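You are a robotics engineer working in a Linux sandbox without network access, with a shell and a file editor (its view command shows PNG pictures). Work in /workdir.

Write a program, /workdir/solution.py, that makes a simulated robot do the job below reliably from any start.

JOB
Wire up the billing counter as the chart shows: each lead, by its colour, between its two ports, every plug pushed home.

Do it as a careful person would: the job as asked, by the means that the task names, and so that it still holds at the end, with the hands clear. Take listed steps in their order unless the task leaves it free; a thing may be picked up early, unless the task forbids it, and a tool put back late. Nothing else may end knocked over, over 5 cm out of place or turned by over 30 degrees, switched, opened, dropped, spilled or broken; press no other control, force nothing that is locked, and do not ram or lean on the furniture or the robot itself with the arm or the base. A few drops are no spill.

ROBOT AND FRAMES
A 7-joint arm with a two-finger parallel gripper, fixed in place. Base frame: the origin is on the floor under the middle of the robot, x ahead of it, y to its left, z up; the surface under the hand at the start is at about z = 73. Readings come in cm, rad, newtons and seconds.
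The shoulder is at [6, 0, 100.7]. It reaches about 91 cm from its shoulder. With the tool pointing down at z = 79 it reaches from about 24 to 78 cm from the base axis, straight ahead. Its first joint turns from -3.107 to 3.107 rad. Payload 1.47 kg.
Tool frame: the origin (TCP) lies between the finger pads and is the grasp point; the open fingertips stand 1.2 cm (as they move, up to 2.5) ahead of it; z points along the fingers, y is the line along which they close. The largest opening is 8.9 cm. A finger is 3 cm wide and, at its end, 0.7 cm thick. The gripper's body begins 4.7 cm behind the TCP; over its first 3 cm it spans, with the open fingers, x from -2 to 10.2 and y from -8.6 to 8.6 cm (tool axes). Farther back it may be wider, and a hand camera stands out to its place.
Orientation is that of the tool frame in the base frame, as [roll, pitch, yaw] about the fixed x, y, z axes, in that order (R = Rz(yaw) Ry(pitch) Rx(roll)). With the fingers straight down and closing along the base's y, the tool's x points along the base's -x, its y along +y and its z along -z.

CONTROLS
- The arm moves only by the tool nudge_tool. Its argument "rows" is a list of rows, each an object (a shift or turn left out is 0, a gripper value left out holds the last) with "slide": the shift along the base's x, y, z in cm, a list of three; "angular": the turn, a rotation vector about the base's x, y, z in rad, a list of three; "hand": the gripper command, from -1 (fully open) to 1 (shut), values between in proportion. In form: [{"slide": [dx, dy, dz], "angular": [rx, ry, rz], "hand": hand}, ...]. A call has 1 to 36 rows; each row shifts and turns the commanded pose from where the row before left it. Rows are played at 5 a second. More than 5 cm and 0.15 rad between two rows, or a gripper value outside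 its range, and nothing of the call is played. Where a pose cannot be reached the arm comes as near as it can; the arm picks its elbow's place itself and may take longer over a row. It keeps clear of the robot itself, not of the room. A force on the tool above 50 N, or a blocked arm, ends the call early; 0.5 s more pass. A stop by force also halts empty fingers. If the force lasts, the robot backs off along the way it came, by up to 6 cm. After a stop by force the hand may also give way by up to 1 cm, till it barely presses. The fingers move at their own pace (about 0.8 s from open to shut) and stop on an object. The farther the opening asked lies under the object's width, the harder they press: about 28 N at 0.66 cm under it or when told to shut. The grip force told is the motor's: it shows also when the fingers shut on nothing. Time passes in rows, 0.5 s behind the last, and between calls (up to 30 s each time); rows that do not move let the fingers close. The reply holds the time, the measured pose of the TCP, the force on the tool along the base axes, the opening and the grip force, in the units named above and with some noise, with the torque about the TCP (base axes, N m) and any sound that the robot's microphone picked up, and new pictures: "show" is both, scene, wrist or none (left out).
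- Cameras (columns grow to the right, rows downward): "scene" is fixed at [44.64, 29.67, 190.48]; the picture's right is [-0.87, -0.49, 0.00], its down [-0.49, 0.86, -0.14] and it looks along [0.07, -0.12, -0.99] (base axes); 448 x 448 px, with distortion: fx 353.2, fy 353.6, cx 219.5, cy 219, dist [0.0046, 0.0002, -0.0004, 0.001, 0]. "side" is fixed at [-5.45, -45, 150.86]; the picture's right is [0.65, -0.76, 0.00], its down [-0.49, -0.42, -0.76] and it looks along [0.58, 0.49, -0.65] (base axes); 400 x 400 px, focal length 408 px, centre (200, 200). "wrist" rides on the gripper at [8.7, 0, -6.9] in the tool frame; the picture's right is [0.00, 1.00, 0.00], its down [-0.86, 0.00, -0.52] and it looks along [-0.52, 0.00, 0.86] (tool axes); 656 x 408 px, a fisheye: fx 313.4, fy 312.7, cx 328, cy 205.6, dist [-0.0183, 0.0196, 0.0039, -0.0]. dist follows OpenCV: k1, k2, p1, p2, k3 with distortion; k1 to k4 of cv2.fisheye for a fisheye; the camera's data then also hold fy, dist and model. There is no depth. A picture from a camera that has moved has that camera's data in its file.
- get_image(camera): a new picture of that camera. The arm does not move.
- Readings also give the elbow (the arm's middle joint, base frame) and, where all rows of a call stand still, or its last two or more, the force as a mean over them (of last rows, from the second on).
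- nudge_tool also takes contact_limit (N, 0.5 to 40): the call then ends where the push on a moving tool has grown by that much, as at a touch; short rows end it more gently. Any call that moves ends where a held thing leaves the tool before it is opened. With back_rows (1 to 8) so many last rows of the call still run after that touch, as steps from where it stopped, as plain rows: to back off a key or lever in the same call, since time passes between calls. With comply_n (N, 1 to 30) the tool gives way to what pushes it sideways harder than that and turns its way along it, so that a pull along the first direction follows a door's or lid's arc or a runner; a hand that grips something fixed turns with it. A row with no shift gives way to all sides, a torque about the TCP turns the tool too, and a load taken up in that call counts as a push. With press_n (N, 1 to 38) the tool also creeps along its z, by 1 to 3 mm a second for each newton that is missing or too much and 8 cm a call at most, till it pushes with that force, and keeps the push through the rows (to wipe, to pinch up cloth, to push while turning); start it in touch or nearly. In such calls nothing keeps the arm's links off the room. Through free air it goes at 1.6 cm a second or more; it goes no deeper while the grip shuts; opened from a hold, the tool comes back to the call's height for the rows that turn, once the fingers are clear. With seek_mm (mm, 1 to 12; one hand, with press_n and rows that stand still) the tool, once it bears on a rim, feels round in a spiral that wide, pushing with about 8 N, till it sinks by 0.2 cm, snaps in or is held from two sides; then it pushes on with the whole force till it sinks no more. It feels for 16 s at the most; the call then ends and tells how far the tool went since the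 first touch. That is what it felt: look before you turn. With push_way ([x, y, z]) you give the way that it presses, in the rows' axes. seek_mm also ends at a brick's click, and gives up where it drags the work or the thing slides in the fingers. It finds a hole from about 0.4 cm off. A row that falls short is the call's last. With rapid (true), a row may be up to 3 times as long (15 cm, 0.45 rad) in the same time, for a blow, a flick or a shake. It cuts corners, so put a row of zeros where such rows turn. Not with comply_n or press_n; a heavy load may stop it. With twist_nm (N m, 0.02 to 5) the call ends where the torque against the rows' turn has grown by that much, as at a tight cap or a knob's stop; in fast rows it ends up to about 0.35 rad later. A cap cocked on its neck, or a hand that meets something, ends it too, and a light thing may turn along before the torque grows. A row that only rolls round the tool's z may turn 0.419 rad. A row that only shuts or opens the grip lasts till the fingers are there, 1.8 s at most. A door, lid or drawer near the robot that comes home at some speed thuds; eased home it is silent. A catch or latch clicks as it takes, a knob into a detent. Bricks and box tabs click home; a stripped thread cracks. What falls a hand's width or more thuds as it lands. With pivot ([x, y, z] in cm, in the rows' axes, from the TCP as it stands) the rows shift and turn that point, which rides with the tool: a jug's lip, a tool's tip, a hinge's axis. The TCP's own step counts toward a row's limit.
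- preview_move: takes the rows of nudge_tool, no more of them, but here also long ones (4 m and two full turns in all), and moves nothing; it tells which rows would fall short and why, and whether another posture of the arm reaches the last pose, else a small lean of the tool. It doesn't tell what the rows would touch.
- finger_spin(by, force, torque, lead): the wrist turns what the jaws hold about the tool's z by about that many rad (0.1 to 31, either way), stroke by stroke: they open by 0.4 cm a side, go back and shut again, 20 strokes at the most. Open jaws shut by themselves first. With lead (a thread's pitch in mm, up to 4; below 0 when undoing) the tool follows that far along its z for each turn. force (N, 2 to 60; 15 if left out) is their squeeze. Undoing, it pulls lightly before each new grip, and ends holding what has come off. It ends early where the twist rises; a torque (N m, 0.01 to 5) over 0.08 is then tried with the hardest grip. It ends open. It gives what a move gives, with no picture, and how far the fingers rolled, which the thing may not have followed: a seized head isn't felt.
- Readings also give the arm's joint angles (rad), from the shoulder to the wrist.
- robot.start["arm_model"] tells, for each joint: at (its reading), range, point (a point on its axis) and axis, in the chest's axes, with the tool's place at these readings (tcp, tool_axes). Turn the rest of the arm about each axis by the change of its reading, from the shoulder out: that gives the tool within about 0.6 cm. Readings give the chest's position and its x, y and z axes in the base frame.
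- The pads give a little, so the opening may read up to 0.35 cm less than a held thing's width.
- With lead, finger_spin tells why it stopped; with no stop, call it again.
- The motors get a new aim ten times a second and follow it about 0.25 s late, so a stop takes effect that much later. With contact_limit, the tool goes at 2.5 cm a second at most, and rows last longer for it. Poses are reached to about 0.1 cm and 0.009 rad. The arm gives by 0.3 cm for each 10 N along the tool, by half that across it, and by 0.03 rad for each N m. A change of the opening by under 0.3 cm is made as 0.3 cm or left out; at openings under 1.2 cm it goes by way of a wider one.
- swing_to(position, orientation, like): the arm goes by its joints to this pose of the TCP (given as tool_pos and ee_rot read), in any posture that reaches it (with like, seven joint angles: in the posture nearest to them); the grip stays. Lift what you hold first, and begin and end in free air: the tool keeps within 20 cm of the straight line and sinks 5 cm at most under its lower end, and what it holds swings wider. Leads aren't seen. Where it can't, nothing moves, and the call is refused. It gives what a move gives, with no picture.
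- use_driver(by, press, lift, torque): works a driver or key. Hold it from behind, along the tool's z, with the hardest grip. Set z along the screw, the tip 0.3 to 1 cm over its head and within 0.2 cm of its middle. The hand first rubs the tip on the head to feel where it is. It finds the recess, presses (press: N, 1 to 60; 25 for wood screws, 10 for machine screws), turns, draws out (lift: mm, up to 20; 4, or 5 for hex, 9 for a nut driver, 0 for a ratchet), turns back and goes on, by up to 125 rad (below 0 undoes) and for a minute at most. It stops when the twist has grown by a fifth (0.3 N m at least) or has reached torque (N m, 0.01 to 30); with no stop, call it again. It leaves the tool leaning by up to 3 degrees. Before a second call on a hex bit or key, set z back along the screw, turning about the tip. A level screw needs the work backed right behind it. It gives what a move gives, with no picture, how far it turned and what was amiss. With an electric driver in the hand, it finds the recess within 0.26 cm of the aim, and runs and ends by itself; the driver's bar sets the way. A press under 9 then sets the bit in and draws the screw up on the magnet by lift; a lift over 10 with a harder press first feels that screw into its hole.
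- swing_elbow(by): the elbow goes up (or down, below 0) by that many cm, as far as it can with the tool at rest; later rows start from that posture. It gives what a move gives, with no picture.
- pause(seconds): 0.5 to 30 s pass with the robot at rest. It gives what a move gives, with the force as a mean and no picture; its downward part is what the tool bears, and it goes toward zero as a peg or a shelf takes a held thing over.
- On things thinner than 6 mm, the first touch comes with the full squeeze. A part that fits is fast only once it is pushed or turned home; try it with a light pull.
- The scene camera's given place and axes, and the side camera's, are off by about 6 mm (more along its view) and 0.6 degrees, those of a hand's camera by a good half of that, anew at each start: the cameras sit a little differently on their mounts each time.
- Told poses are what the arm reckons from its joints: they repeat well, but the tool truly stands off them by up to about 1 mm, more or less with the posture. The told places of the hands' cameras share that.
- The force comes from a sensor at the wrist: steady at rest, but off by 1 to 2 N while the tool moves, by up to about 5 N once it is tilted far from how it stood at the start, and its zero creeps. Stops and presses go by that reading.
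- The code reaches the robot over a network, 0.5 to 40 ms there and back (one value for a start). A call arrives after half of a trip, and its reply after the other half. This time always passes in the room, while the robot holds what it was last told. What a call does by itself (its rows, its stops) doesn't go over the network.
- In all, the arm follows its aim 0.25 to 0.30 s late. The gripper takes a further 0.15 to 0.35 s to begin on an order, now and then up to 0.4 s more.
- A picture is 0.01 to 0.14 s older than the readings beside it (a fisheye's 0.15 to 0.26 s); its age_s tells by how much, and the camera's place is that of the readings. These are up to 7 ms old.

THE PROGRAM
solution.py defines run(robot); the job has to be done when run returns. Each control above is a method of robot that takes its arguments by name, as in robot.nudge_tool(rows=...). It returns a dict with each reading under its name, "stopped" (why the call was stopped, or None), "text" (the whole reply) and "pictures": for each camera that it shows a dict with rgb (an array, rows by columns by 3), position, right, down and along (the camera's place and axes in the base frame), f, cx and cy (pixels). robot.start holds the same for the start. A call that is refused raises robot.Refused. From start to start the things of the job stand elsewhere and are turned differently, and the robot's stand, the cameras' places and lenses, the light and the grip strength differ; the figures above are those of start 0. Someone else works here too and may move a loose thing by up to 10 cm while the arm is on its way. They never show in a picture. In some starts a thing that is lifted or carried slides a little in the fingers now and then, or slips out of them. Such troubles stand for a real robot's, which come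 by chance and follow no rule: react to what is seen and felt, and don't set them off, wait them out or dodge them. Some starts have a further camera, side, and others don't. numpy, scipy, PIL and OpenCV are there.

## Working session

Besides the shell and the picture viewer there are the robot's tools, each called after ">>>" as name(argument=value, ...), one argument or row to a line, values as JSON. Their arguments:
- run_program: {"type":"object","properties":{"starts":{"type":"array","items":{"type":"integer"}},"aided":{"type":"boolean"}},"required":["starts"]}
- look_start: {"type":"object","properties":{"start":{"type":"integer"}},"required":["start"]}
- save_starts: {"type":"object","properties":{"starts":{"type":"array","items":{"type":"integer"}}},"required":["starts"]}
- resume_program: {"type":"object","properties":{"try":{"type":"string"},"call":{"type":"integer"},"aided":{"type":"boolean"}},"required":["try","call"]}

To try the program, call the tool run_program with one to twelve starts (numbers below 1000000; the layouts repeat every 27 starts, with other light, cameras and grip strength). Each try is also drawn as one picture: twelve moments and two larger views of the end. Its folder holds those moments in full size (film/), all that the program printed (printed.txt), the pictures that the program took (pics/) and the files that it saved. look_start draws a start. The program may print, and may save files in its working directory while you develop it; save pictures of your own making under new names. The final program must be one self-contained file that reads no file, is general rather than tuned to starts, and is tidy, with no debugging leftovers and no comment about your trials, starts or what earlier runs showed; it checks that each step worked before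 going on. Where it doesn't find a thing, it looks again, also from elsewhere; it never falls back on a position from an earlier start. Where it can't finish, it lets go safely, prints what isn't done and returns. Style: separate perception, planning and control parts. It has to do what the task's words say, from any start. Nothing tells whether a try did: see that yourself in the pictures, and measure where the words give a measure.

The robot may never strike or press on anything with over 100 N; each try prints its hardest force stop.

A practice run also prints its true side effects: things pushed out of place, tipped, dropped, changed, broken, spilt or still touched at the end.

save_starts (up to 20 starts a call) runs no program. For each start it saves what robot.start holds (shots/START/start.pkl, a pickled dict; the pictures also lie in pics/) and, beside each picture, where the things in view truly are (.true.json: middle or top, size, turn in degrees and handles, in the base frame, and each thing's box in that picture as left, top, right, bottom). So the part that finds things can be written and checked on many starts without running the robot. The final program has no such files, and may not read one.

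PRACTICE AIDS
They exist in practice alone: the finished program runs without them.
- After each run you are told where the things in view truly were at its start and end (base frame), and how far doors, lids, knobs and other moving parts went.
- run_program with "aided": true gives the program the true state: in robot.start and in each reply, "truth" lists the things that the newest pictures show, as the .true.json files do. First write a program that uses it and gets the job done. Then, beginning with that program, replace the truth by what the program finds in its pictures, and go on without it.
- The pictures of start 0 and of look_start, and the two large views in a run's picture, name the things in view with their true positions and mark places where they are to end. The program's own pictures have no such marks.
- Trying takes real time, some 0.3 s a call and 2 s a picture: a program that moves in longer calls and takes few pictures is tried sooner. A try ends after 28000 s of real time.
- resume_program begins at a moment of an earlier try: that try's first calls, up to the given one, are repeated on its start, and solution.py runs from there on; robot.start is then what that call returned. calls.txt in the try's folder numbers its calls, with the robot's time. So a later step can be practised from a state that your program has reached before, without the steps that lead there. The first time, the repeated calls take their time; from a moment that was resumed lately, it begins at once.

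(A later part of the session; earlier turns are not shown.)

```bash
cd /workdir; ls; wc -l src/*.py; cat dev/build.sh; cat dev/tail_x.py; cat src/1_geometry.py
```

```text
dev
pics
runs
shots
solution.py
src
start0
tmp
  234 src/1_geometry.py
  551 src/2_perception.py
  426 src/3_planning.py
  156 src/4_control.py
  419 src/5_job.py
 1786 total
#!/bin/bash
# build.sh [final | tails...]
cd /workdir; cat src/[1-9]*.py dev/dbg.py > dev/sol.py
if [ "$1" = final ]; then cat src/[1-9]*.py | grep -v '# DBG$' > solution.py; python3 dev/chk.py solution.py; exit; fi
cp dev/sol.py solution.py
for f in "$@"; do cat $f >> solution.py; done
python3 dev/chk.py solution.py

def run(robot):
    job=load_state(robot,'/workdir/runs/022_start16/s283.4.pkl'); a=job.arm
    def show(w): print(w,a.pose.position,a.force,a.gap,(a.reply['stopped'] or '')[:50])
    a.set_gap(8.9); a.look(); show('open')
    a.go(a.pose.shifted(np.array([-5,0,3.])),limit=5,look=True); show('back')
    a.go(a.pose.shifted(np.array([-5,0,3.])),limit=5,look=True); show('back')
    a.look()
"""Wire up the billing counter as its chart shows.

Lengths are in cm, angles in rad and forces in N.  The file has five parts:
geometry, perception, planning, control and the job itself.
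"""
import itertools
import math
from dataclasses import dataclass, field, replace
from functools import partial

import cv2
import numpy as np
from scipy import ndimage
from scipy.optimize import least_squares
from scipy.spatial.transform import Rotation

# =============================================================================
# Geometry: frames, cameras and the shapes of the hand and the plugs
# =============================================================================

UP = np.array([0.0, 0.0, 1.0])
NOMINAL_TABLE_Z = 73.0
FULL_GAP = 8.9
FINGER_HALF_WIDTH = 1.5
BODY_LENGTH = 3.0
BOOT_LENGTH = 1.0
CORD_RADIUS = 0.2
CORD_LENGTH = 45.0


class Trouble(Exception):
    """A step did not work; the message says which."""


@dataclass(frozen=True)
class Kind:
    """A type of connector: its plug's body and nose, and its port's opening."""
    name: str
    width: float
    height: float
    nose: float
    opening: tuple
    round: bool = False


KINDS = (
    Kind("video", 2.2, 1.3, 0.9, (1.50, 0.55)),
    Kind("USB", 1.8, 1.2, 0.9, (1.30, 0.55)),
    Kind("modular", 1.7, 1.5, 1.3, (1.27, 0.87)),
    Kind("DC", 1.4, 1.4, 1.0, (0.65, 0.65), round=True),
)


def wrap(angle):
    return (angle + math.pi) % (2 * math.pi) - math.pi


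def turn(rotation_vector):
    return cv2.Rodrigues(np.asarray(rotation_vector, float))[0]


def ahead(heading):
    return np.array([math.cos(heading), math.sin(heading), 0.0])


def leftward(heading):
    return ahead(heading + math.pi / 2)


def heading_of(vector):
    return math.atan2(vector[1], vector[0])


def level_axes(heading, pitch=0.0, roll=0.0):
    """Axes (forward, left, up) of a thing; a positive pitch lifts its front."""
    return turn(UP * heading) @ turn([0, -pitch, 0]) @ turn([roll, 0, 0])


@dataclass(frozen=True, eq=False)
class Pose:
    """A position with axes (as columns)."""
    position: np.ndarray
    axes: np.ndarray

    def place(self, points):
        return np.asarray(points, float) @ self.axes.T + self.position

    def local(self, points):
        return (np.asarray(points, float) - self.position) @ self.axes

    def then(self, other):
        return Pose(self.place(other.position), self.axes @ other.axes)

    def inverse(self):
        return Pose(self.local([0, 0, 0]), self.axes.T)

    def shifted(self, by):
        return Pose(self.position + by, self.axes)

    def gap_to(self, other):
        """The shift and the turn, about the base's axes, that lead to another pose."""
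        return other.position - self.position, Rotation.from_matrix(other.axes @ self.axes.T).as_rotvec()


def along(start, poses, step, step_turn=0.13):
    """Evenly spaced poses on straight lines from start through the given ones."""
    path = []
    for pose in poses:
        shift, rotation = start.gap_to(pose)
        count = max(1, math.ceil(np.linalg.norm(shift) / step), math.ceil(np.linalg.norm(rotation) / step_turn))
        path += [Pose(start.position + shift * part, turn(rotation * part) @ start.axes)
                 for part in np.arange(1, count + 1) / count]
        start = pose
    return path


def tool_axes(heading, tilt, roll=0.0):
    """The tool's axes with the fingers down, tilted forward, the camera behind."""
    return level_axes(heading, 0.0, roll) @ turn([0, -tilt, 0]) @ np.diag([-1.0, 1.0, -1.0])


def fingertip_depth(gap):
    """How far the fingertips stand ahead of the TCP; the fingers ride on links."""
    return math.sqrt(5.5 ** 2 - (gap / 2 - 0.9) ** 2) - 2.99


def finger_boxes(gap):
    """Boxes (low corner, high corner) in the tool frame that hold both fingers."""
    tip, half = fingertip_depth(gap), gap / 2
    boxes = []
    for width, near, far, top, foot in ((1.5, 0.0, 0.6, 1.8, 0.0), (1.5, 0.0, 1.25, 4.0, 1.8),
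                                        (1.8, 0.3, 1.9, 5.4, 4.1), (1.5, 0.3, 3.4, 7.5, 5.4)):
        boxes.append(([-width, half + near, tip - top], [width, half + far, tip - foot]))
        boxes.append(([-width, -half - far, tip - top], [width, -half - near, tip - foot]))
    return np.array(boxes)


def box_points(low, high, spacing):
    """A grid of points that fills a box, its faces included."""
    axes = [np.linspace(a, b, int((b - a) / spacing) + 2) for a, b in zip(low, high)]
    return np.stack(np.meshgrid(*axes), -1).reshape(-1, 3)


def hand_points(gap):
    """Points in the tool frame that outline the fingers, the gripper's body, its camera and the wrist."""
    boxes = [*finger_boxes(gap), ([-2.0, -6.4, -7.7], [2.0, 6.4, -4.7]), ([2.0, -2.5, -8.5], [10.2, 2.5, -4.7])]
    rings = [radius * ahead(angle) - UP * back for angle in np.arange(16) * math.pi / 8
             for radius, back in ((3.75, 7.7), (3.75, 11.0), (4.5, 14.0), (4.5, 20.0))]
    return np.vstack([box_points(low, high, 1.0) for low, high in boxes] + rings)


@dataclass(frozen=True)
class Row:
    """The plane of the devices' fronts.  Its coordinates are (into it, left, height)."""
    heading: float
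    distance: float
    table_z: float = NOMINAL_TABLE_Z

    @property
    def axes(self):
        return level_axes(self.heading)

    def to_base(self, point):
        return (np.asarray(point, float) + [self.distance, 0, self.table_z]) @ self.axes.T

    def to_row(self, point):
        return np.asarray(point, float) @ self.axes - [self.distance, 0, self.table_z]

    def tool_pose(self, point, tilt=0.0, heading=0.0, roll=0.0):
        return Pose(self.to_base(point), tool_axes(self.heading + heading, tilt, roll))


@dataclass(frozen=True)
class View:
    """A picture with its camera and, for the hand's camera, the state of the hand."""
    rgb: np.ndarray
    position: np.ndarray
    axes: np.ndarray
    focal: np.ndarray
    centre: np.ndarray
    distortion: np.ndarray
    fisheye: bool
    tool: Pose = None
    gap: float = None

    @classmethod
    def of(cls, picture, tool=None, gap=None):
        axes = np.column_stack([picture["right"], picture["down"], picture["along"]])
        return cls(picture["rgb"], np.array(picture["position"], float),
                   Rotation.from_matrix(axes).as_matrix(),
                   np.array([picture["f"], picture.get("fy", picture["f"])]),
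                   np.array([picture["cx"], picture["cy"]]),
                   np.array(picture.get("dist", np.zeros(5)), float),
                   picture.get("model") == "fisheye", tool, gap)

    def mounted(self, error):
        """The view with its camera shifted and turned by error, in its own axes."""
        return replace(self, position=self.position + self.axes @ error[:3],
                       axes=self.axes @ turn(error[3:]))

    def _stretch(self, square):
        k = self.distortion
        if self.fisheye:
            return 1 + square * (k[0] + square * (k[1] + square * (k[2] + square * k[3])))
        return 1 + square * (k[0] + square * k[1])

    def project(self, points):
        local = (np.asarray(points, float) - self.position) @ self.axes
        side = np.hypot(local[..., 0], local[..., 1]) + 1e-9
        angle = np.minimum(np.arctan2(side, local[..., 2]), 1.5)
        radius = angle if self.fisheye else np.tan(angle)
        scale = radius * self._stretch(radius ** 2) / side
        return local[..., :2] * scale[..., None] * self.focal + self.centre

    def rays(self, pixels):
        flat = (np.asarray(pixels, float) - self.centre) / self.focal
        seen = np.linalg.norm(flat, axis=-1) + 1e-9
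        radius = seen
        for _ in range(6):
            radius = seen / self._stretch(radius ** 2)
        angle = radius if self.fisheye else np.arctan(radius)
        across = flat * (np.sin(angle) / seen)[..., None]
        return np.concatenate([across, np.cos(angle)[..., None]], -1) @ self.axes.T

    def sample(self, image, points):
        """The values of a picture-sized image where a 2-D array of points is seen."""
        pixels = self.project(points).astype(np.float32)
        return cv2.remap(image, pixels[..., 0], pixels[..., 1], cv2.INTER_LINEAR)


def plane_grid(origin, right, down, size, step):
    """Points of a plane, as rows by columns, from its top left corner."""
    columns, rows = (np.arange(round(length / step) + 1) * step for length in size)
    return origin + rows[:, None, None] * down + columns[None, :, None] * right
```

```bash
cd /workdir; cat src/2_perception.py
```

```text
# =============================================================================
# Perception: colours, the row of devices, its ports, the chart and the plugs
# =============================================================================

HUES = {"red": 359, "orange": 25, "yellow": 48, "green": 143, "blue": 222, "purple": 263}


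def grey(view):
    return view.rgb.astype(np.float32).mean(2)


def blur(image, sigma):
    return cv2.GaussianBlur(image, (0, 0), sigma)


def open_pixels(view, margin=4):
    """1 where the picture shows the room, 0 on the fingers and outside the lens."""
    height, width = view.rgb.shape[:2]
    mask = np.zeros((height, width), np.uint8)
    mask[1:-1, 1:-1] = 1
    if view.fisheye:
        columns, rows = np.meshgrid(np.arange(width), np.arange(height))
        mask[np.hypot(columns - view.centre[0], rows - view.centre[1]) > 1.04 * view.focal[0]] = 0
    if view.tool:
        for low, high in finger_boxes(view.gap):
            pixels = view.project(view.tool.place(box_points(low, high, 1.0)))
            cv2.fillConvexPoly(mask, cv2.convexHull(np.round(pixels).astype(np.int32)), 0)
    return cv2.erode(mask, np.ones((2 * margin + 1,) * 2, np.uint8)).astype(np.float32)


def balanced(view):
    """The picture divided by its white, which is taken from its grey parts."""
    image = view.rgb.astype(np.float32)
    pixels = blur(image, 1.5)[::4, ::4].reshape(-1, 3)
    top = pixels.max(1)
    plain = pixels[(top - pixels.min(1) < 0.25 * top) & (top > 30) & (top < 245)]
    bright = plain[plain.sum(1) >= np.median(plain.sum(1))]
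    return image / np.median(bright, axis=0)


class Colours:
    """Which lead colour each pixel of a view shows, and how strongly."""

    def __init__(self, view):
        self.view = view
        self.image = balanced(view)
        hue, saturation, value = cv2.split(cv2.cvtColor(blur(self.image, 1.0), cv2.COLOR_RGB2HSV))
        apart = np.abs((hue[..., None] - np.float32(list(HUES.values())) + 180) % 360 - 180)
        vivid = (saturation > 0.28) & (saturation * value > 0.08) & (apart.min(2) < 24)
        self.index = np.where(vivid, apart.argmin(2), -1)
        self.chroma = np.ptp(blur(self.image, 0.6), axis=2)
        self.open = open_pixels(view)

    def mask(self, colour):
        return np.float32(self.index == list(HUES).index(colour))

    def others(self, colour):
        return np.float32(self.index >= 0) - self.mask(colour)

    def cover(self, colour):
        """How much of each pixel the colour covers, from 0 to 1."""
        chroma = self.chroma * cv2.dilate(self.mask(colour), np.ones((3, 3))) * (1 - self.others(colour))
        full = np.maximum(blur(cv2.dilate(blur(chroma, 0.7), np.ones((5, 5))), 0.7), 0.1)
        return np.clip(2 * chroma / full - 0.5, 0, 1)


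# --- the row of devices ------------------------------------------------------

def find_row(views, shoulder):
    """The line where the light counter meets the dark devices, and the middle of it."""
    step, reach = 0.5, 100.0
    corner = np.array([shoulder[0] - reach, shoulder[1] - reach, NOMINAL_TABLE_Z])
    grid = plane_grid(corner, ahead(0), leftward(0), (2 * reach, 2 * reach), step)
    edges = []
    for view in views:
        light = view.sample(blur(balanced(view).max(2), 0.7), grid)
        known = cv2.erode(view.sample(open_pixels(view), grid), np.ones((5, 5))) > 0.99
        level = blur(np.log(light + 0.05), 1.0)
        down, right = np.gradient(level)
        rows, columns = np.nonzero(known & (np.hypot(down, right) > 0.06))
        fall = -np.column_stack([right[rows, columns], down[rows, columns]])
        fall /= np.linalg.norm(fall, axis=1, keepdims=True)

        def beside(distance):
            where = [rows + fall[:, 1] * distance / step, columns + fall[:, 0] * distance / step]
            return ndimage.map_coordinates(light, where, order=1)

        counter = np.min([beside(-d) for d in (1.5, 3.0)], axis=0)
        device = np.max([beside(d) for d in (1.5, 2.5, 3.5)], axis=0)
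        keep = (counter > 0.55) & (device < 0.62 * counter)
        edges.append(np.column_stack([grid[rows, columns, :2], fall])[keep])
    edges = np.vstack(edges)
    best = None
    for heading in np.radians(np.arange(-120, 120, 1.0)):
        forward = ahead(heading)[:2]
        points = edges[edges[:, 2:] @ forward > 0.95, :2]
        depth = (points - shoulder[:2]) @ forward
        votes = np.convolve(np.histogram(depth, np.arange(38, 78, 0.5))[0], np.ones(4), "same")
        if best is None or votes.max() > best[0]:
            best = votes.max(), heading, points[np.abs(depth - 38 - 0.5 * votes.argmax()) < 1.5]
    votes, heading, points = best
    if votes < 100:
        return None
    middle = np.median(points @ leftward(heading)[:2])
    return Row(heading, float(np.median(points @ ahead(heading)[:2]))), float(middle)


# --- labels and ports ----------------------------------------------------------

FACE_STEP = 0.04
LABEL_RISE = 2.1
PATCH_HALF = (2.0, 2.0)


@dataclass(frozen=True, eq=False)
class Port:
    """A port's centre, the look of it and its label, and how well each kind's outline fits it."""
    centre: np.ndarray
    patch: np.ndarray
    outlines: np.ndarray

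    @property
    def anchor(self):
        return self.centre + UP * LABEL_RISE / 2


def face_grid(row, middle, half):
    """Points of an upright window on the devices' fronts, as seen from before them."""
    left = leftward(row.heading)
    return plane_grid(middle + half[0] * left + half[1] * UP, -left, -UP, 2 * np.array(half), FACE_STEP)


def face_detail(view, grid, margin=3):
    """The fine detail that a view shows in a window, and where the window is visible."""
    image, seen = view.sample(grey(view), grid), view.sample(open_pixels(view, margin), grid) > 0.99
    weight = seen.astype(np.float32)
    fine, coarse = (blur(image * weight, sigma) / (blur(weight, sigma) + 1e-6) for sigma in (1.2, 7.0))
    return (fine - coarse) / (coarse + 10) * weight, weight


def face_window(width, height):
    return round(width / FACE_STEP), round(height / FACE_STEP)


def find_labels(view, row):
    """Places near the camera where a word stands over a port: (clearness, point midway between them)."""
    grid = face_grid(row, row.to_base([0, row.to_row(view.position)[1], 9.5]), (18.0, 6.5))
    detail, seen = face_detail(view, grid)
    down, right = np.gradient(cv2.blur(detail, face_window(0.04, 0.28)))
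    strokes = np.minimum(*(cv2.blur(np.maximum(sign * right, 0), face_window(0.84, 0.76)) for sign in (1, -1)))
    word = cv2.blur(cv2.erode(strokes, np.ones(face_window(0.76, 0.04)[::-1])), face_window(1.48, 0.2))
    busy = cv2.blur(np.abs(right) + np.abs(down), face_window(2.2, 0.28))
    clearness = word / (np.roll(busy, -round(1.15 / FACE_STEP), 0) + 0.002)
    peaks = word >= cv2.dilate(word, np.ones(face_window(4.5, 5.0)[::-1]))
    whole = cv2.erode(seen, np.ones(face_window(2.0, 2.2)[::-1]), borderValue=0) > 0
    found = peaks & whole & (clearness > 0.55)
    return [(float(clear), anchor) for clear, anchor in zip(clearness[found], grid[found] - UP * LABEL_RISE / 2)
            if find_opening(face_detail(view, face_grid(row, anchor, PATCH_HALF))[0])[1].max() > 0.016]


def locate_patch(view, row, anchor, patch, reach):
    """Where on the face a view shows a patch that is expected at anchor, and how well it fits."""
    detail, seen = face_detail(view, face_grid(row, anchor, np.add(PATCH_HALF, reach)))

    def sums(image, template):
        return cv2.matchTemplate(image, template, cv2.TM_CCORR)

    energy = sums(seen, patch ** 2)
    match = sums(detail, patch) / np.sqrt(np.maximum(energy * sums(detail ** 2, np.ones_like(patch)), 1e-6))
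    match[energy < 0.25 * np.sum(patch ** 2)] = 0
    down, right = np.unravel_index(match.argmax(), match.shape)
    if not (0 < down < match.shape[0] - 1 and 0 < right < match.shape[1] - 1):
        return anchor, 0.0
    shift = (peak_at(match[down], right), peak_at(match[:, right], down))
    right_by, down_by = np.array(shift) * FACE_STEP - reach
    return anchor - right_by * leftward(row.heading) - down_by * UP, float(match.max())


def peak_at(values, index):
    """The place of a maximum between its neighbours."""
    before, top, after = values[index - 1:index + 2]
    return index + 0.5 * (before - after) / min(before - 2 * top + after, -1e-9)


def frontal(view, row, point):
    """How finely a view resolves the face at a point."""
    sight = point - view.position
    return max(sight @ ahead(row.heading), 0) ** 2 / (sight @ sight) ** 2


def fuse_patch(views, row, anchor):
    grid = face_grid(row, anchor, PATCH_HALF)
    weights = np.array([frontal(view, row, anchor) for view in views]) ** 2
    total = count = 1e-9
    for view, weight in zip(views, weights / weights.max()):
        if weight > 0.05:
            detail, seen = face_detail(view, grid)
            total, count = total + weight * detail, count + weight * seen
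    return np.float32(total / count)


def track(views, row, source, anchor, reach):
    """The pixels at which the views see the patch that one of them shows at anchor."""
    patch = face_detail(views[source], face_grid(row, anchor, PATCH_HALF))[0]
    pixels = {source: views[source].project(anchor)}
    for index, view in enumerate(views):
        if index != source and frontal(view, row, anchor) > 0.2 * frontal(views[source], row, anchor):
            point, fit = locate_patch(view, row, anchor, patch, reach)
            if fit > 0.72:
                pixels[index] = view.project(point)
    return pixels


def adjust(views, tracks, points, mount):
    """The points and the camera's mounting error that best explain the tracks."""
    seen = [[index for index, pixels in enumerate(tracks) if number in pixels] for number in range(len(views))]

    def misfit(values):
        places = values[6:].reshape(-1, 3)
        errors = [(view.mounted(values[:6]).project(places[some]) - [tracks[index][number] for index in some]).ravel()
                  for number, (view, some) in enumerate(zip(views, seen)) if some]
        return np.concatenate(errors + [values[:3] / 0.4, values[3:6] / 0.01, 0.01 * (places - points).ravel()])

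    values = least_squares(misfit, np.concatenate([mount, np.ravel(points)]), loss="soft_l1", f_scale=0.7,
                           x_scale="jac", max_nfev=30).x
    return values[6:].reshape(-1, 3), values[:6]


def fit_front(points, row):
    """The upright plane that holds most of the points, and which points those are."""
    best = np.zeros(len(points), bool)
    for first, second in itertools.combinations(points, 2):
        normal = leftward(heading_of(second - first))
        if abs(normal @ ahead(row.heading)) > 0.99:
            best = max(best, np.abs((points - first) @ normal) < 0.35, key=np.sum)
    if best.sum() < 4:
        raise Trouble("the fronts of the devices were not found")
    local = row.to_row(points[best])
    heading = row.heading - math.atan(np.polyfit(local[:, 1], local[:, 0], 1)[0])
    return replace(row, heading=heading, distance=float(np.mean(points[best] @ ahead(heading)))), best


def outline_sides(kind):
    """Filters for the four sides of a port's outline, each with the axis across it."""
    half = np.array(kind.opening) / 2 / FACE_STEP
    x, y = np.meshgrid(np.arange(-26, 27), np.arange(-26, 27))
    for axis, across, lengthwise in ((0, x, y), (1, y, x)):
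        for sign in (1, -1):
            if kind.round:
                side = np.exp(-(np.hypot(x, y) - half[0]) ** 2 / 8) * (sign * across > np.abs(lengthwise))
            else:
                side = np.exp(-(sign * across - half[axis]) ** 2 / 8) * (np.abs(lengthwise) < half[1 - axis])
            yield axis, np.float32(side / side.sum())


def find_opening(patch):
    """The middle of the port in a patch, as (right, down), and how clearly each kind's outline shows."""
    slopes = [np.abs(slope) for slope in np.gradient(patch)[::-1]]
    scores = np.array([np.prod([cv2.filter2D(slopes[axis], -1, side).clip(0) for axis, side in outline_sides(kind)], 0)
                       for kind in KINDS]) ** 0.25
    right, down = np.round((np.array(PATCH_HALF) + [0, LABEL_RISE / 2]) / FACE_STEP).astype(int)
    window = scores[:, down - 12:down + 13, right - 22:right + 23]
    best, y, x = np.add(np.unravel_index(window.argmax(), window.shape), [0, down - 12, right - 22])
    middle = np.array([peak_at(scores[best, y], x), peak_at(scores[best, :, x], y)]) * FACE_STEP - PATCH_HALF
    return middle, scores[:, y, x]


def survey_ports(raw_views, row):
    """From views along the row: its plane, its ports, and the mounting error of the hand's camera."""
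    mount = np.zeros(6)
    seeds = [(clearness * frontal(view, row, anchor), index, anchor) for index, view in enumerate(raw_views)
             for clearness, anchor in find_labels(view, row)]
    chosen = []
    for _, source, anchor in sorted(seeds, key=lambda seed: -seed[0]):
        if all(np.linalg.norm(anchor - other) > 2.8 for _, other in chosen):
            chosen.append((source, anchor))
    sources, points = np.array([source for source, _ in chosen]), np.array([anchor for _, anchor in chosen])
    for reach in (1.6, 0.6):
        views = [view.mounted(mount) for view in raw_views]
        tracks = [track(views, row, source, anchor, reach) for source, anchor in zip(sources, points)]
        kept = [index for index, pixels in enumerate(tracks) if len(pixels) >= 2]
        if len(kept) < 4:
            raise Trouble("too few port labels were seen")
        points, mount = adjust(raw_views, [tracks[index] for index in kept], points[kept], mount)
        row, on_front = fit_front(points, row)
        sources, points = sources[kept][on_front], points[on_front]
    views, ports = [view.mounted(mount) for view in raw_views], []
    for anchor in row.to_base(row.to_row(points) * [0, 1, 1]):
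        offset, outlines = find_opening(fuse_patch(views, row, anchor))
        centre = anchor - offset[0] * leftward(row.heading) - offset[1] * UP
        if outlines.max() > 0.02 and all(np.linalg.norm(centre - port.centre) > 3.3 for port in ports):
            ports.append(Port(centre, fuse_patch(views, row, centre + UP * LABEL_RISE / 2), outlines))
    return row, ports, mount


# --- the chart -------------------------------------------------------------------

CHART_STEP = 0.1


def read_chart(view, row):
    """The colours of the chart's sockets, as (upper tier, lower tier) from left to right, or None."""
    corner = row.to_base([20.0, row.to_row(view.position)[1] + 36.0, 50.0])
    grid = plane_grid(corner, -leftward(row.heading), -UP, (72.0, 30.0), CHART_STEP)
    colours = Colours(view)
    paper = cv2.blur(view.sample(np.float32(colours.image.min(2) > 0.45), grid), (41, 41)) > 0.3
    sockets = []
    for colour in HUES:
        strength = colours.chroma * colours.mask(colour) * colours.open
        bulk = cv2.blur(view.sample(strength, grid), (17, 11)) * paper
        least, ends = max(0.05, 0.6 * bulk.max()), []
        while len(ends) < 2 and bulk.max() > least:
            down, right = np.unravel_index(bulk.argmax(), bulk.shape)
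            ends.append((right, down, colour))
            cv2.circle(bulk, (int(right), int(down)), 25, 0, -1)
        if len(ends) == 1:
            return None
        sockets += ends
    if not sockets:
        return None
    heights = np.array([down for _, down, _ in sockets]) * CHART_STEP
    upper, lower = heights < heights.min() + 1.2, heights > heights.max() - 1.2
    if np.any(upper == lower):
        return None
    return tuple([colour for _, _, colour in sorted(itertools.compress(sockets, tier))] for tier in (upper, lower))


# --- plugs -------------------------------------------------------------------------

EDGE_RADIUS = 0.16
CLUTTER_STEP = 0.22


@dataclass(frozen=True, eq=False)
class Plug:
    """A plug; its pose lies in the middle of its body, with x towards the nose."""
    colour: str
    kind: Kind
    pose: Pose
    fit: float = 1.0

    @property
    def heading(self):
        return heading_of(self.pose.axes[:, 0])

    @property
    def flat(self):
        """The plug as it would lie on its broad face, if it lies on its side."""
        sink = abs(self.pose.axes[2, 1]) * (self.kind.width - self.kind.height) / 2
        return replace(self, pose=Pose(self.pose.position - UP * sink, level_axes(self.heading)))

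    def corners(self, margin=0.0):
        half = np.array([BODY_LENGTH, self.kind.width, self.kind.height]) / 2 + margin
        return self.pose.place(half * np.array(list(itertools.product((-1, 1), repeat=3))))


def segment_distance(points, start, end):
    """How far 2-D points are from a segment, and how far along it they lie (0 to 1)."""
    run, offset = end - start, points - start
    part = np.clip(offset @ run / (run @ run + 1e-12), 0, 1)
    return np.hypot(offset[:, 0] - part * run[0], offset[:, 1] - part * run[1]), part


class Window:
    """The part of a view around a plug, flattened, to compare the plug's colour with its model."""

    def __init__(self, colours, plug, gripped=False):
        view, sight = colours.view, plug.pose.position - colours.view.position
        distance = np.linalg.norm(sight)
        side = np.cross(sight, view.axes[:, 1])
        axes = np.column_stack([side, np.cross(sight, side), sight])
        self.camera = Pose(view.position, axes / np.linalg.norm(axes, axis=0))
        self.step = max(1 / view.focal[0], 0.06 / distance)
        offsets = np.arange(-3.6 / distance, 3.6 / distance, self.step)
        flat = np.stack(np.meshgrid(offsets, offsets), -1)
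        rays = self.camera.place(np.dstack([flat, np.ones(flat.shape[:2])]))
        usable = 1 - cv2.dilate(colours.others(plug.colour), np.ones((3, 3)))
        keep = view.sample(usable if gripped else usable * colours.open, rays) > 0.9
        keep &= np.linalg.norm(flat, axis=2) < 3.6 / distance
        self.points = flat[keep].astype(np.float32)
        self.cover = view.sample(colours.cover(plug.colour), rays)[keep]
        self.body_pixels = 4.0 / (distance * self.step) ** 2

    def distance_to(self, plug):
        """How many pixels each point lies outside the outline of the plug's body, boot and first bit of cord."""
        tail = plug.pose.place([[-BODY_LENGTH / 2 - back, 0, 0] for back in (0.0, BOOT_LENGTH - 0.2, BOOT_LENGTH + 0.8)])
        local = self.camera.local(np.vstack([plug.corners(-EDGE_RADIUS), tail]))
        flat, depth = np.float32(local[:, :2] / local[:, 2:]), local[:, 2]
        hull = cv2.convexHull(flat[:8])[:, 0]
        edges = list(zip(hull, np.roll(hull, -1, 0)))
        inside = np.all([(self.points - a) @ np.float32([a[1] - b[1], b[0] - a[0]]) > 0 for a, b in edges], 0)
        body = np.min([segment_distance(self.points, a, b)[0] for a, b in edges], 0) * ~inside
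        boot, part = segment_distance(self.points, flat[8], flat[9])
        cord = segment_distance(self.points, flat[9], flat[10])[0]
        return np.minimum.reduce([body - EDGE_RADIUS / depth[:8].mean(), boot - (0.42 - 0.12 * part) / depth[8],
                                  cord - CORD_RADIUS / depth[9]]) / self.step

    def misfit(self, plug):
        return np.clip(0.5 - self.distance_to(plug) / 2, 0, 1) - self.cover

    def cost(self, plug):
        return float(np.sum(self.misfit(plug) ** 2)) / self.body_pixels

    def shown(self, plug):
        """How much of the colour shows within the plug's outline; a small plug in full view gives about 1."""
        return float(self.cover[self.distance_to(plug) < 0].sum()) / self.body_pixels

    def agreement(self, plug):
        """1 if the colour fills the plug's outline and nothing around it."""
        distance = self.distance_to(plug)
        near = distance < 0.25 * math.sqrt(self.body_pixels)
        model = np.clip(0.5 - distance / 2, 0, 1)
        return float(1 - np.abs(model - self.cover)[near].sum() / max(model.sum(), self.body_pixels))


def fit_plug(windows, plug, freedom):
    """The pose near a plug's that best matches the windows.

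    freedom tells how far the plug may be expected to be shifted along, and turned about, its own axes.
    """
    freedom = np.array(freedom, float)
    free = freedom > 0

    def moved(values):
        change = np.zeros(6)
        change[free] = values * freedom[free]
        return replace(plug, pose=plug.pose.then(Pose(change[:3], turn(change[3:]))))

    def misfit(values):
        return np.concatenate([window.misfit(moved(values - 1)) for window in windows] + [0.7 * (values - 1)])

    best = moved(least_squares(misfit, np.ones(free.sum()), diff_step=0.01, loss="soft_l1", f_scale=0.4,
                               max_nfev=15, ftol=1e-4, xtol=1e-3).x - 1)
    return replace(best, fit=float(np.mean([window.agreement(best) for window in windows])))


def lying(colour, kind, point, heading, table_z, on_side=False):
    height = table_z + (kind.width if on_side else kind.height) / 2
    return Plug(colour, kind, Pose(np.array([point[0], point[1], height]), level_axes(heading, 0, on_side * math.pi / 2)))


def outline_pixels(view, plug, margin):
    mask = np.zeros(view.rgb.shape[:2], np.float32)
    return cv2.fillConvexPoly(mask, cv2.convexHull(np.round(view.project(plug.corners(margin))).astype(np.int32)), 1)


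def trace_cord(colours, plug, table_z, length=13.0):
    """Level poses along the cord that leaves a lying plug, with x towards the plug."""
    cover, step = colours.cover(plug.colour) + 0.3 * colours.others(plug.colour), 0.5
    point, heading = plug.pose.place([-BODY_LENGTH / 2 - BOOT_LENGTH, 0, 0]), plug.heading
    poses = []
    while len(poses) * step < length:
        point[2] = max(point[2] - 0.04, table_z + CORD_RADIUS)
        headings = heading + np.linspace(-0.4, 0.4, 17)
        rays = point - np.array([ahead(each) for each in headings])[:, None] * np.linspace(0.3, 1.8, 9)[:, None]
        support = blur(colours.view.sample(cover, rays).mean(1), 1.5).ravel()
        if support.max() < 0.35:
            break
        heading = headings[support.argmax()]
        point = point - step * ahead(heading)
        poses.append(Pose(point.copy(), level_axes(heading)))
    return poses


def fit_lying(colours, guess, table_z, trust=0.0):
    """The plug that lies near a guess, flat or on its side; trust is how sure it is to point the way of the guess."""
    window = Window(colours, guess)

    def fitted(heading, on_side=False):
        start = lying(guess.colour, guess.kind, guess.pose.position, heading, table_z, on_side)
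        return fit_plug([window], start, (1, 1, 0, 0, 0, 0.5))

    def cost(plug):
        return window.cost(plug) - 0.05 * len(trace_cord(colours, plug, table_z, 3.0))

    plug, flipped = fitted(guess.heading), fitted(guess.heading + math.pi)
    if cost(flipped) + trust < cost(plug):
        plug = flipped
    if plug.fit < 0.82 and plug.kind.width - plug.kind.height > 0.4:
        standing = fitted(plug.heading, on_side=True)
        if standing.fit > plug.fit + 0.1:
            return standing
    return plug


def find_plugs(colours, row, colour, kind, seated):
    """The loose plugs of one colour that a view shows on the counter, best first."""
    view, step = colours.view, 0.1
    corner = row.to_base([0.5, row.to_row(view.position)[1] + 45.0, 0.8])
    grid = plane_grid(corner, -leftward(row.heading), -ahead(row.heading), (90.0, 45.0), step)
    cover = colours.cover(colour) * colours.open
    uncovered = 1 - 0.7 * blur(view.sample(colours.others(colour), grid), 0.55 / step)
    for plug in seated:
        cover *= 1 - outline_pixels(view, plug, 0.3)
    plugs = []
    for _ in range(4):
        bulk = blur(view.sample(cover, grid), 0.55 / step) / uncovered
        if bulk.max() < 0.55:
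            break
        point = grid[np.unravel_index(bulk.argmax(), bulk.shape)]
        guesses = [lying(colour, kind, point, heading, row.table_z) for heading in np.arange(16) * math.pi / 8]
        guess = min(guesses, key=Window(colours, guesses[0]).cost)
        plug = fit_lying(colours, guess, row.table_z)
        cover *= (1 - outline_pixels(view, plug, 0.3)) * (1 - outline_pixels(view, guess, -0.2))
        if (plug.fit > 0.6 and Window(colours, plug).shown(plug) > 0.3
                and all(np.linalg.norm(plug.pose.position - other.pose.position) > 1.3 for other in plugs)):
            plugs.append(plug)
    return sorted(plugs, key=lambda plug: -plug.fit)


def find_clutter(views, plug, cord, table_z):
    """Points over the counter near a plug that other plugs and cords take up.

    A point is taken if all the views that see it show the same colour there.  Where only one view
    sees it, its height can't be told, and what shows is taken to lie on the counter.
    """
    points = box_points([-16, -9, 0.2], [6, 9, 8.0], CLUTTER_STEP)
    points = Pose(np.array([*plug.pose.position[:2], table_z]), level_axes(plug.heading)).place(points)
    own, bits = list(HUES).index(plug.colour), np.full(len(points), 255, np.uint8)
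    witnesses = np.zeros(len(points), int)
    for colours in views:
        view, image = colours.view, np.zeros(colours.index.shape, np.uint8)
        itself = outline_pixels(view, plug, 0.25)
        for spot in [plug.pose.shifted(-2.0 * plug.pose.axes[:, 0])] + cord:
            radius = 0.55 * view.focal[0] / np.linalg.norm(spot.position - view.position)
            cv2.circle(itself, np.round(view.project(spot.position)).astype(int).tolist(), round(radius), 1, -1)
        for index, colour in enumerate(HUES):
            image |= np.uint8(colours.mask(colour) * (1 - itself * (index == own))) << index
        columns, rows = np.clip(np.round(view.project(points)).astype(int), 0, np.array(image.shape[::-1]) - 1).T
        seen = colours.open[rows, columns] > 0
        bits, witnesses = np.where(seen, bits & image[rows, columns], bits), witnesses + seen
        points, bits, witnesses = points[bits > 0], bits[bits > 0], witnesses[bits > 0]
    return points[(witnesses > 1) | ((witnesses == 1) & (points[:, 2] < table_z + 0.7))]


def bare_share(colours, points):
    """The part of some points on the counter that a view shows to be bare; those it can't see count half."""
    return float(colours.view.sample(np.where(colours.open > 0, colours.index < 0, 0.5).astype(np.float32), points[None]).mean())


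def fit_held(colours, plug):
    """Where a plug sits between the fingers, in which it may have slid down or pitched."""
    return fit_plug([Window(colours, plug, gripped=True)], plug, (0, 0.1, 0.3, 0, 0.05, 0))


def fit_seated(colours, plug):
    """How far out of its port a plug seems to stand, and how well the view agrees that it is there."""
    found = fit_plug([Window(colours, plug)], plug, (0.5, 0.1, 0, 0, 0, 0.05))
    return -plug.pose.local(found.pose.position)[0], found.fit
```

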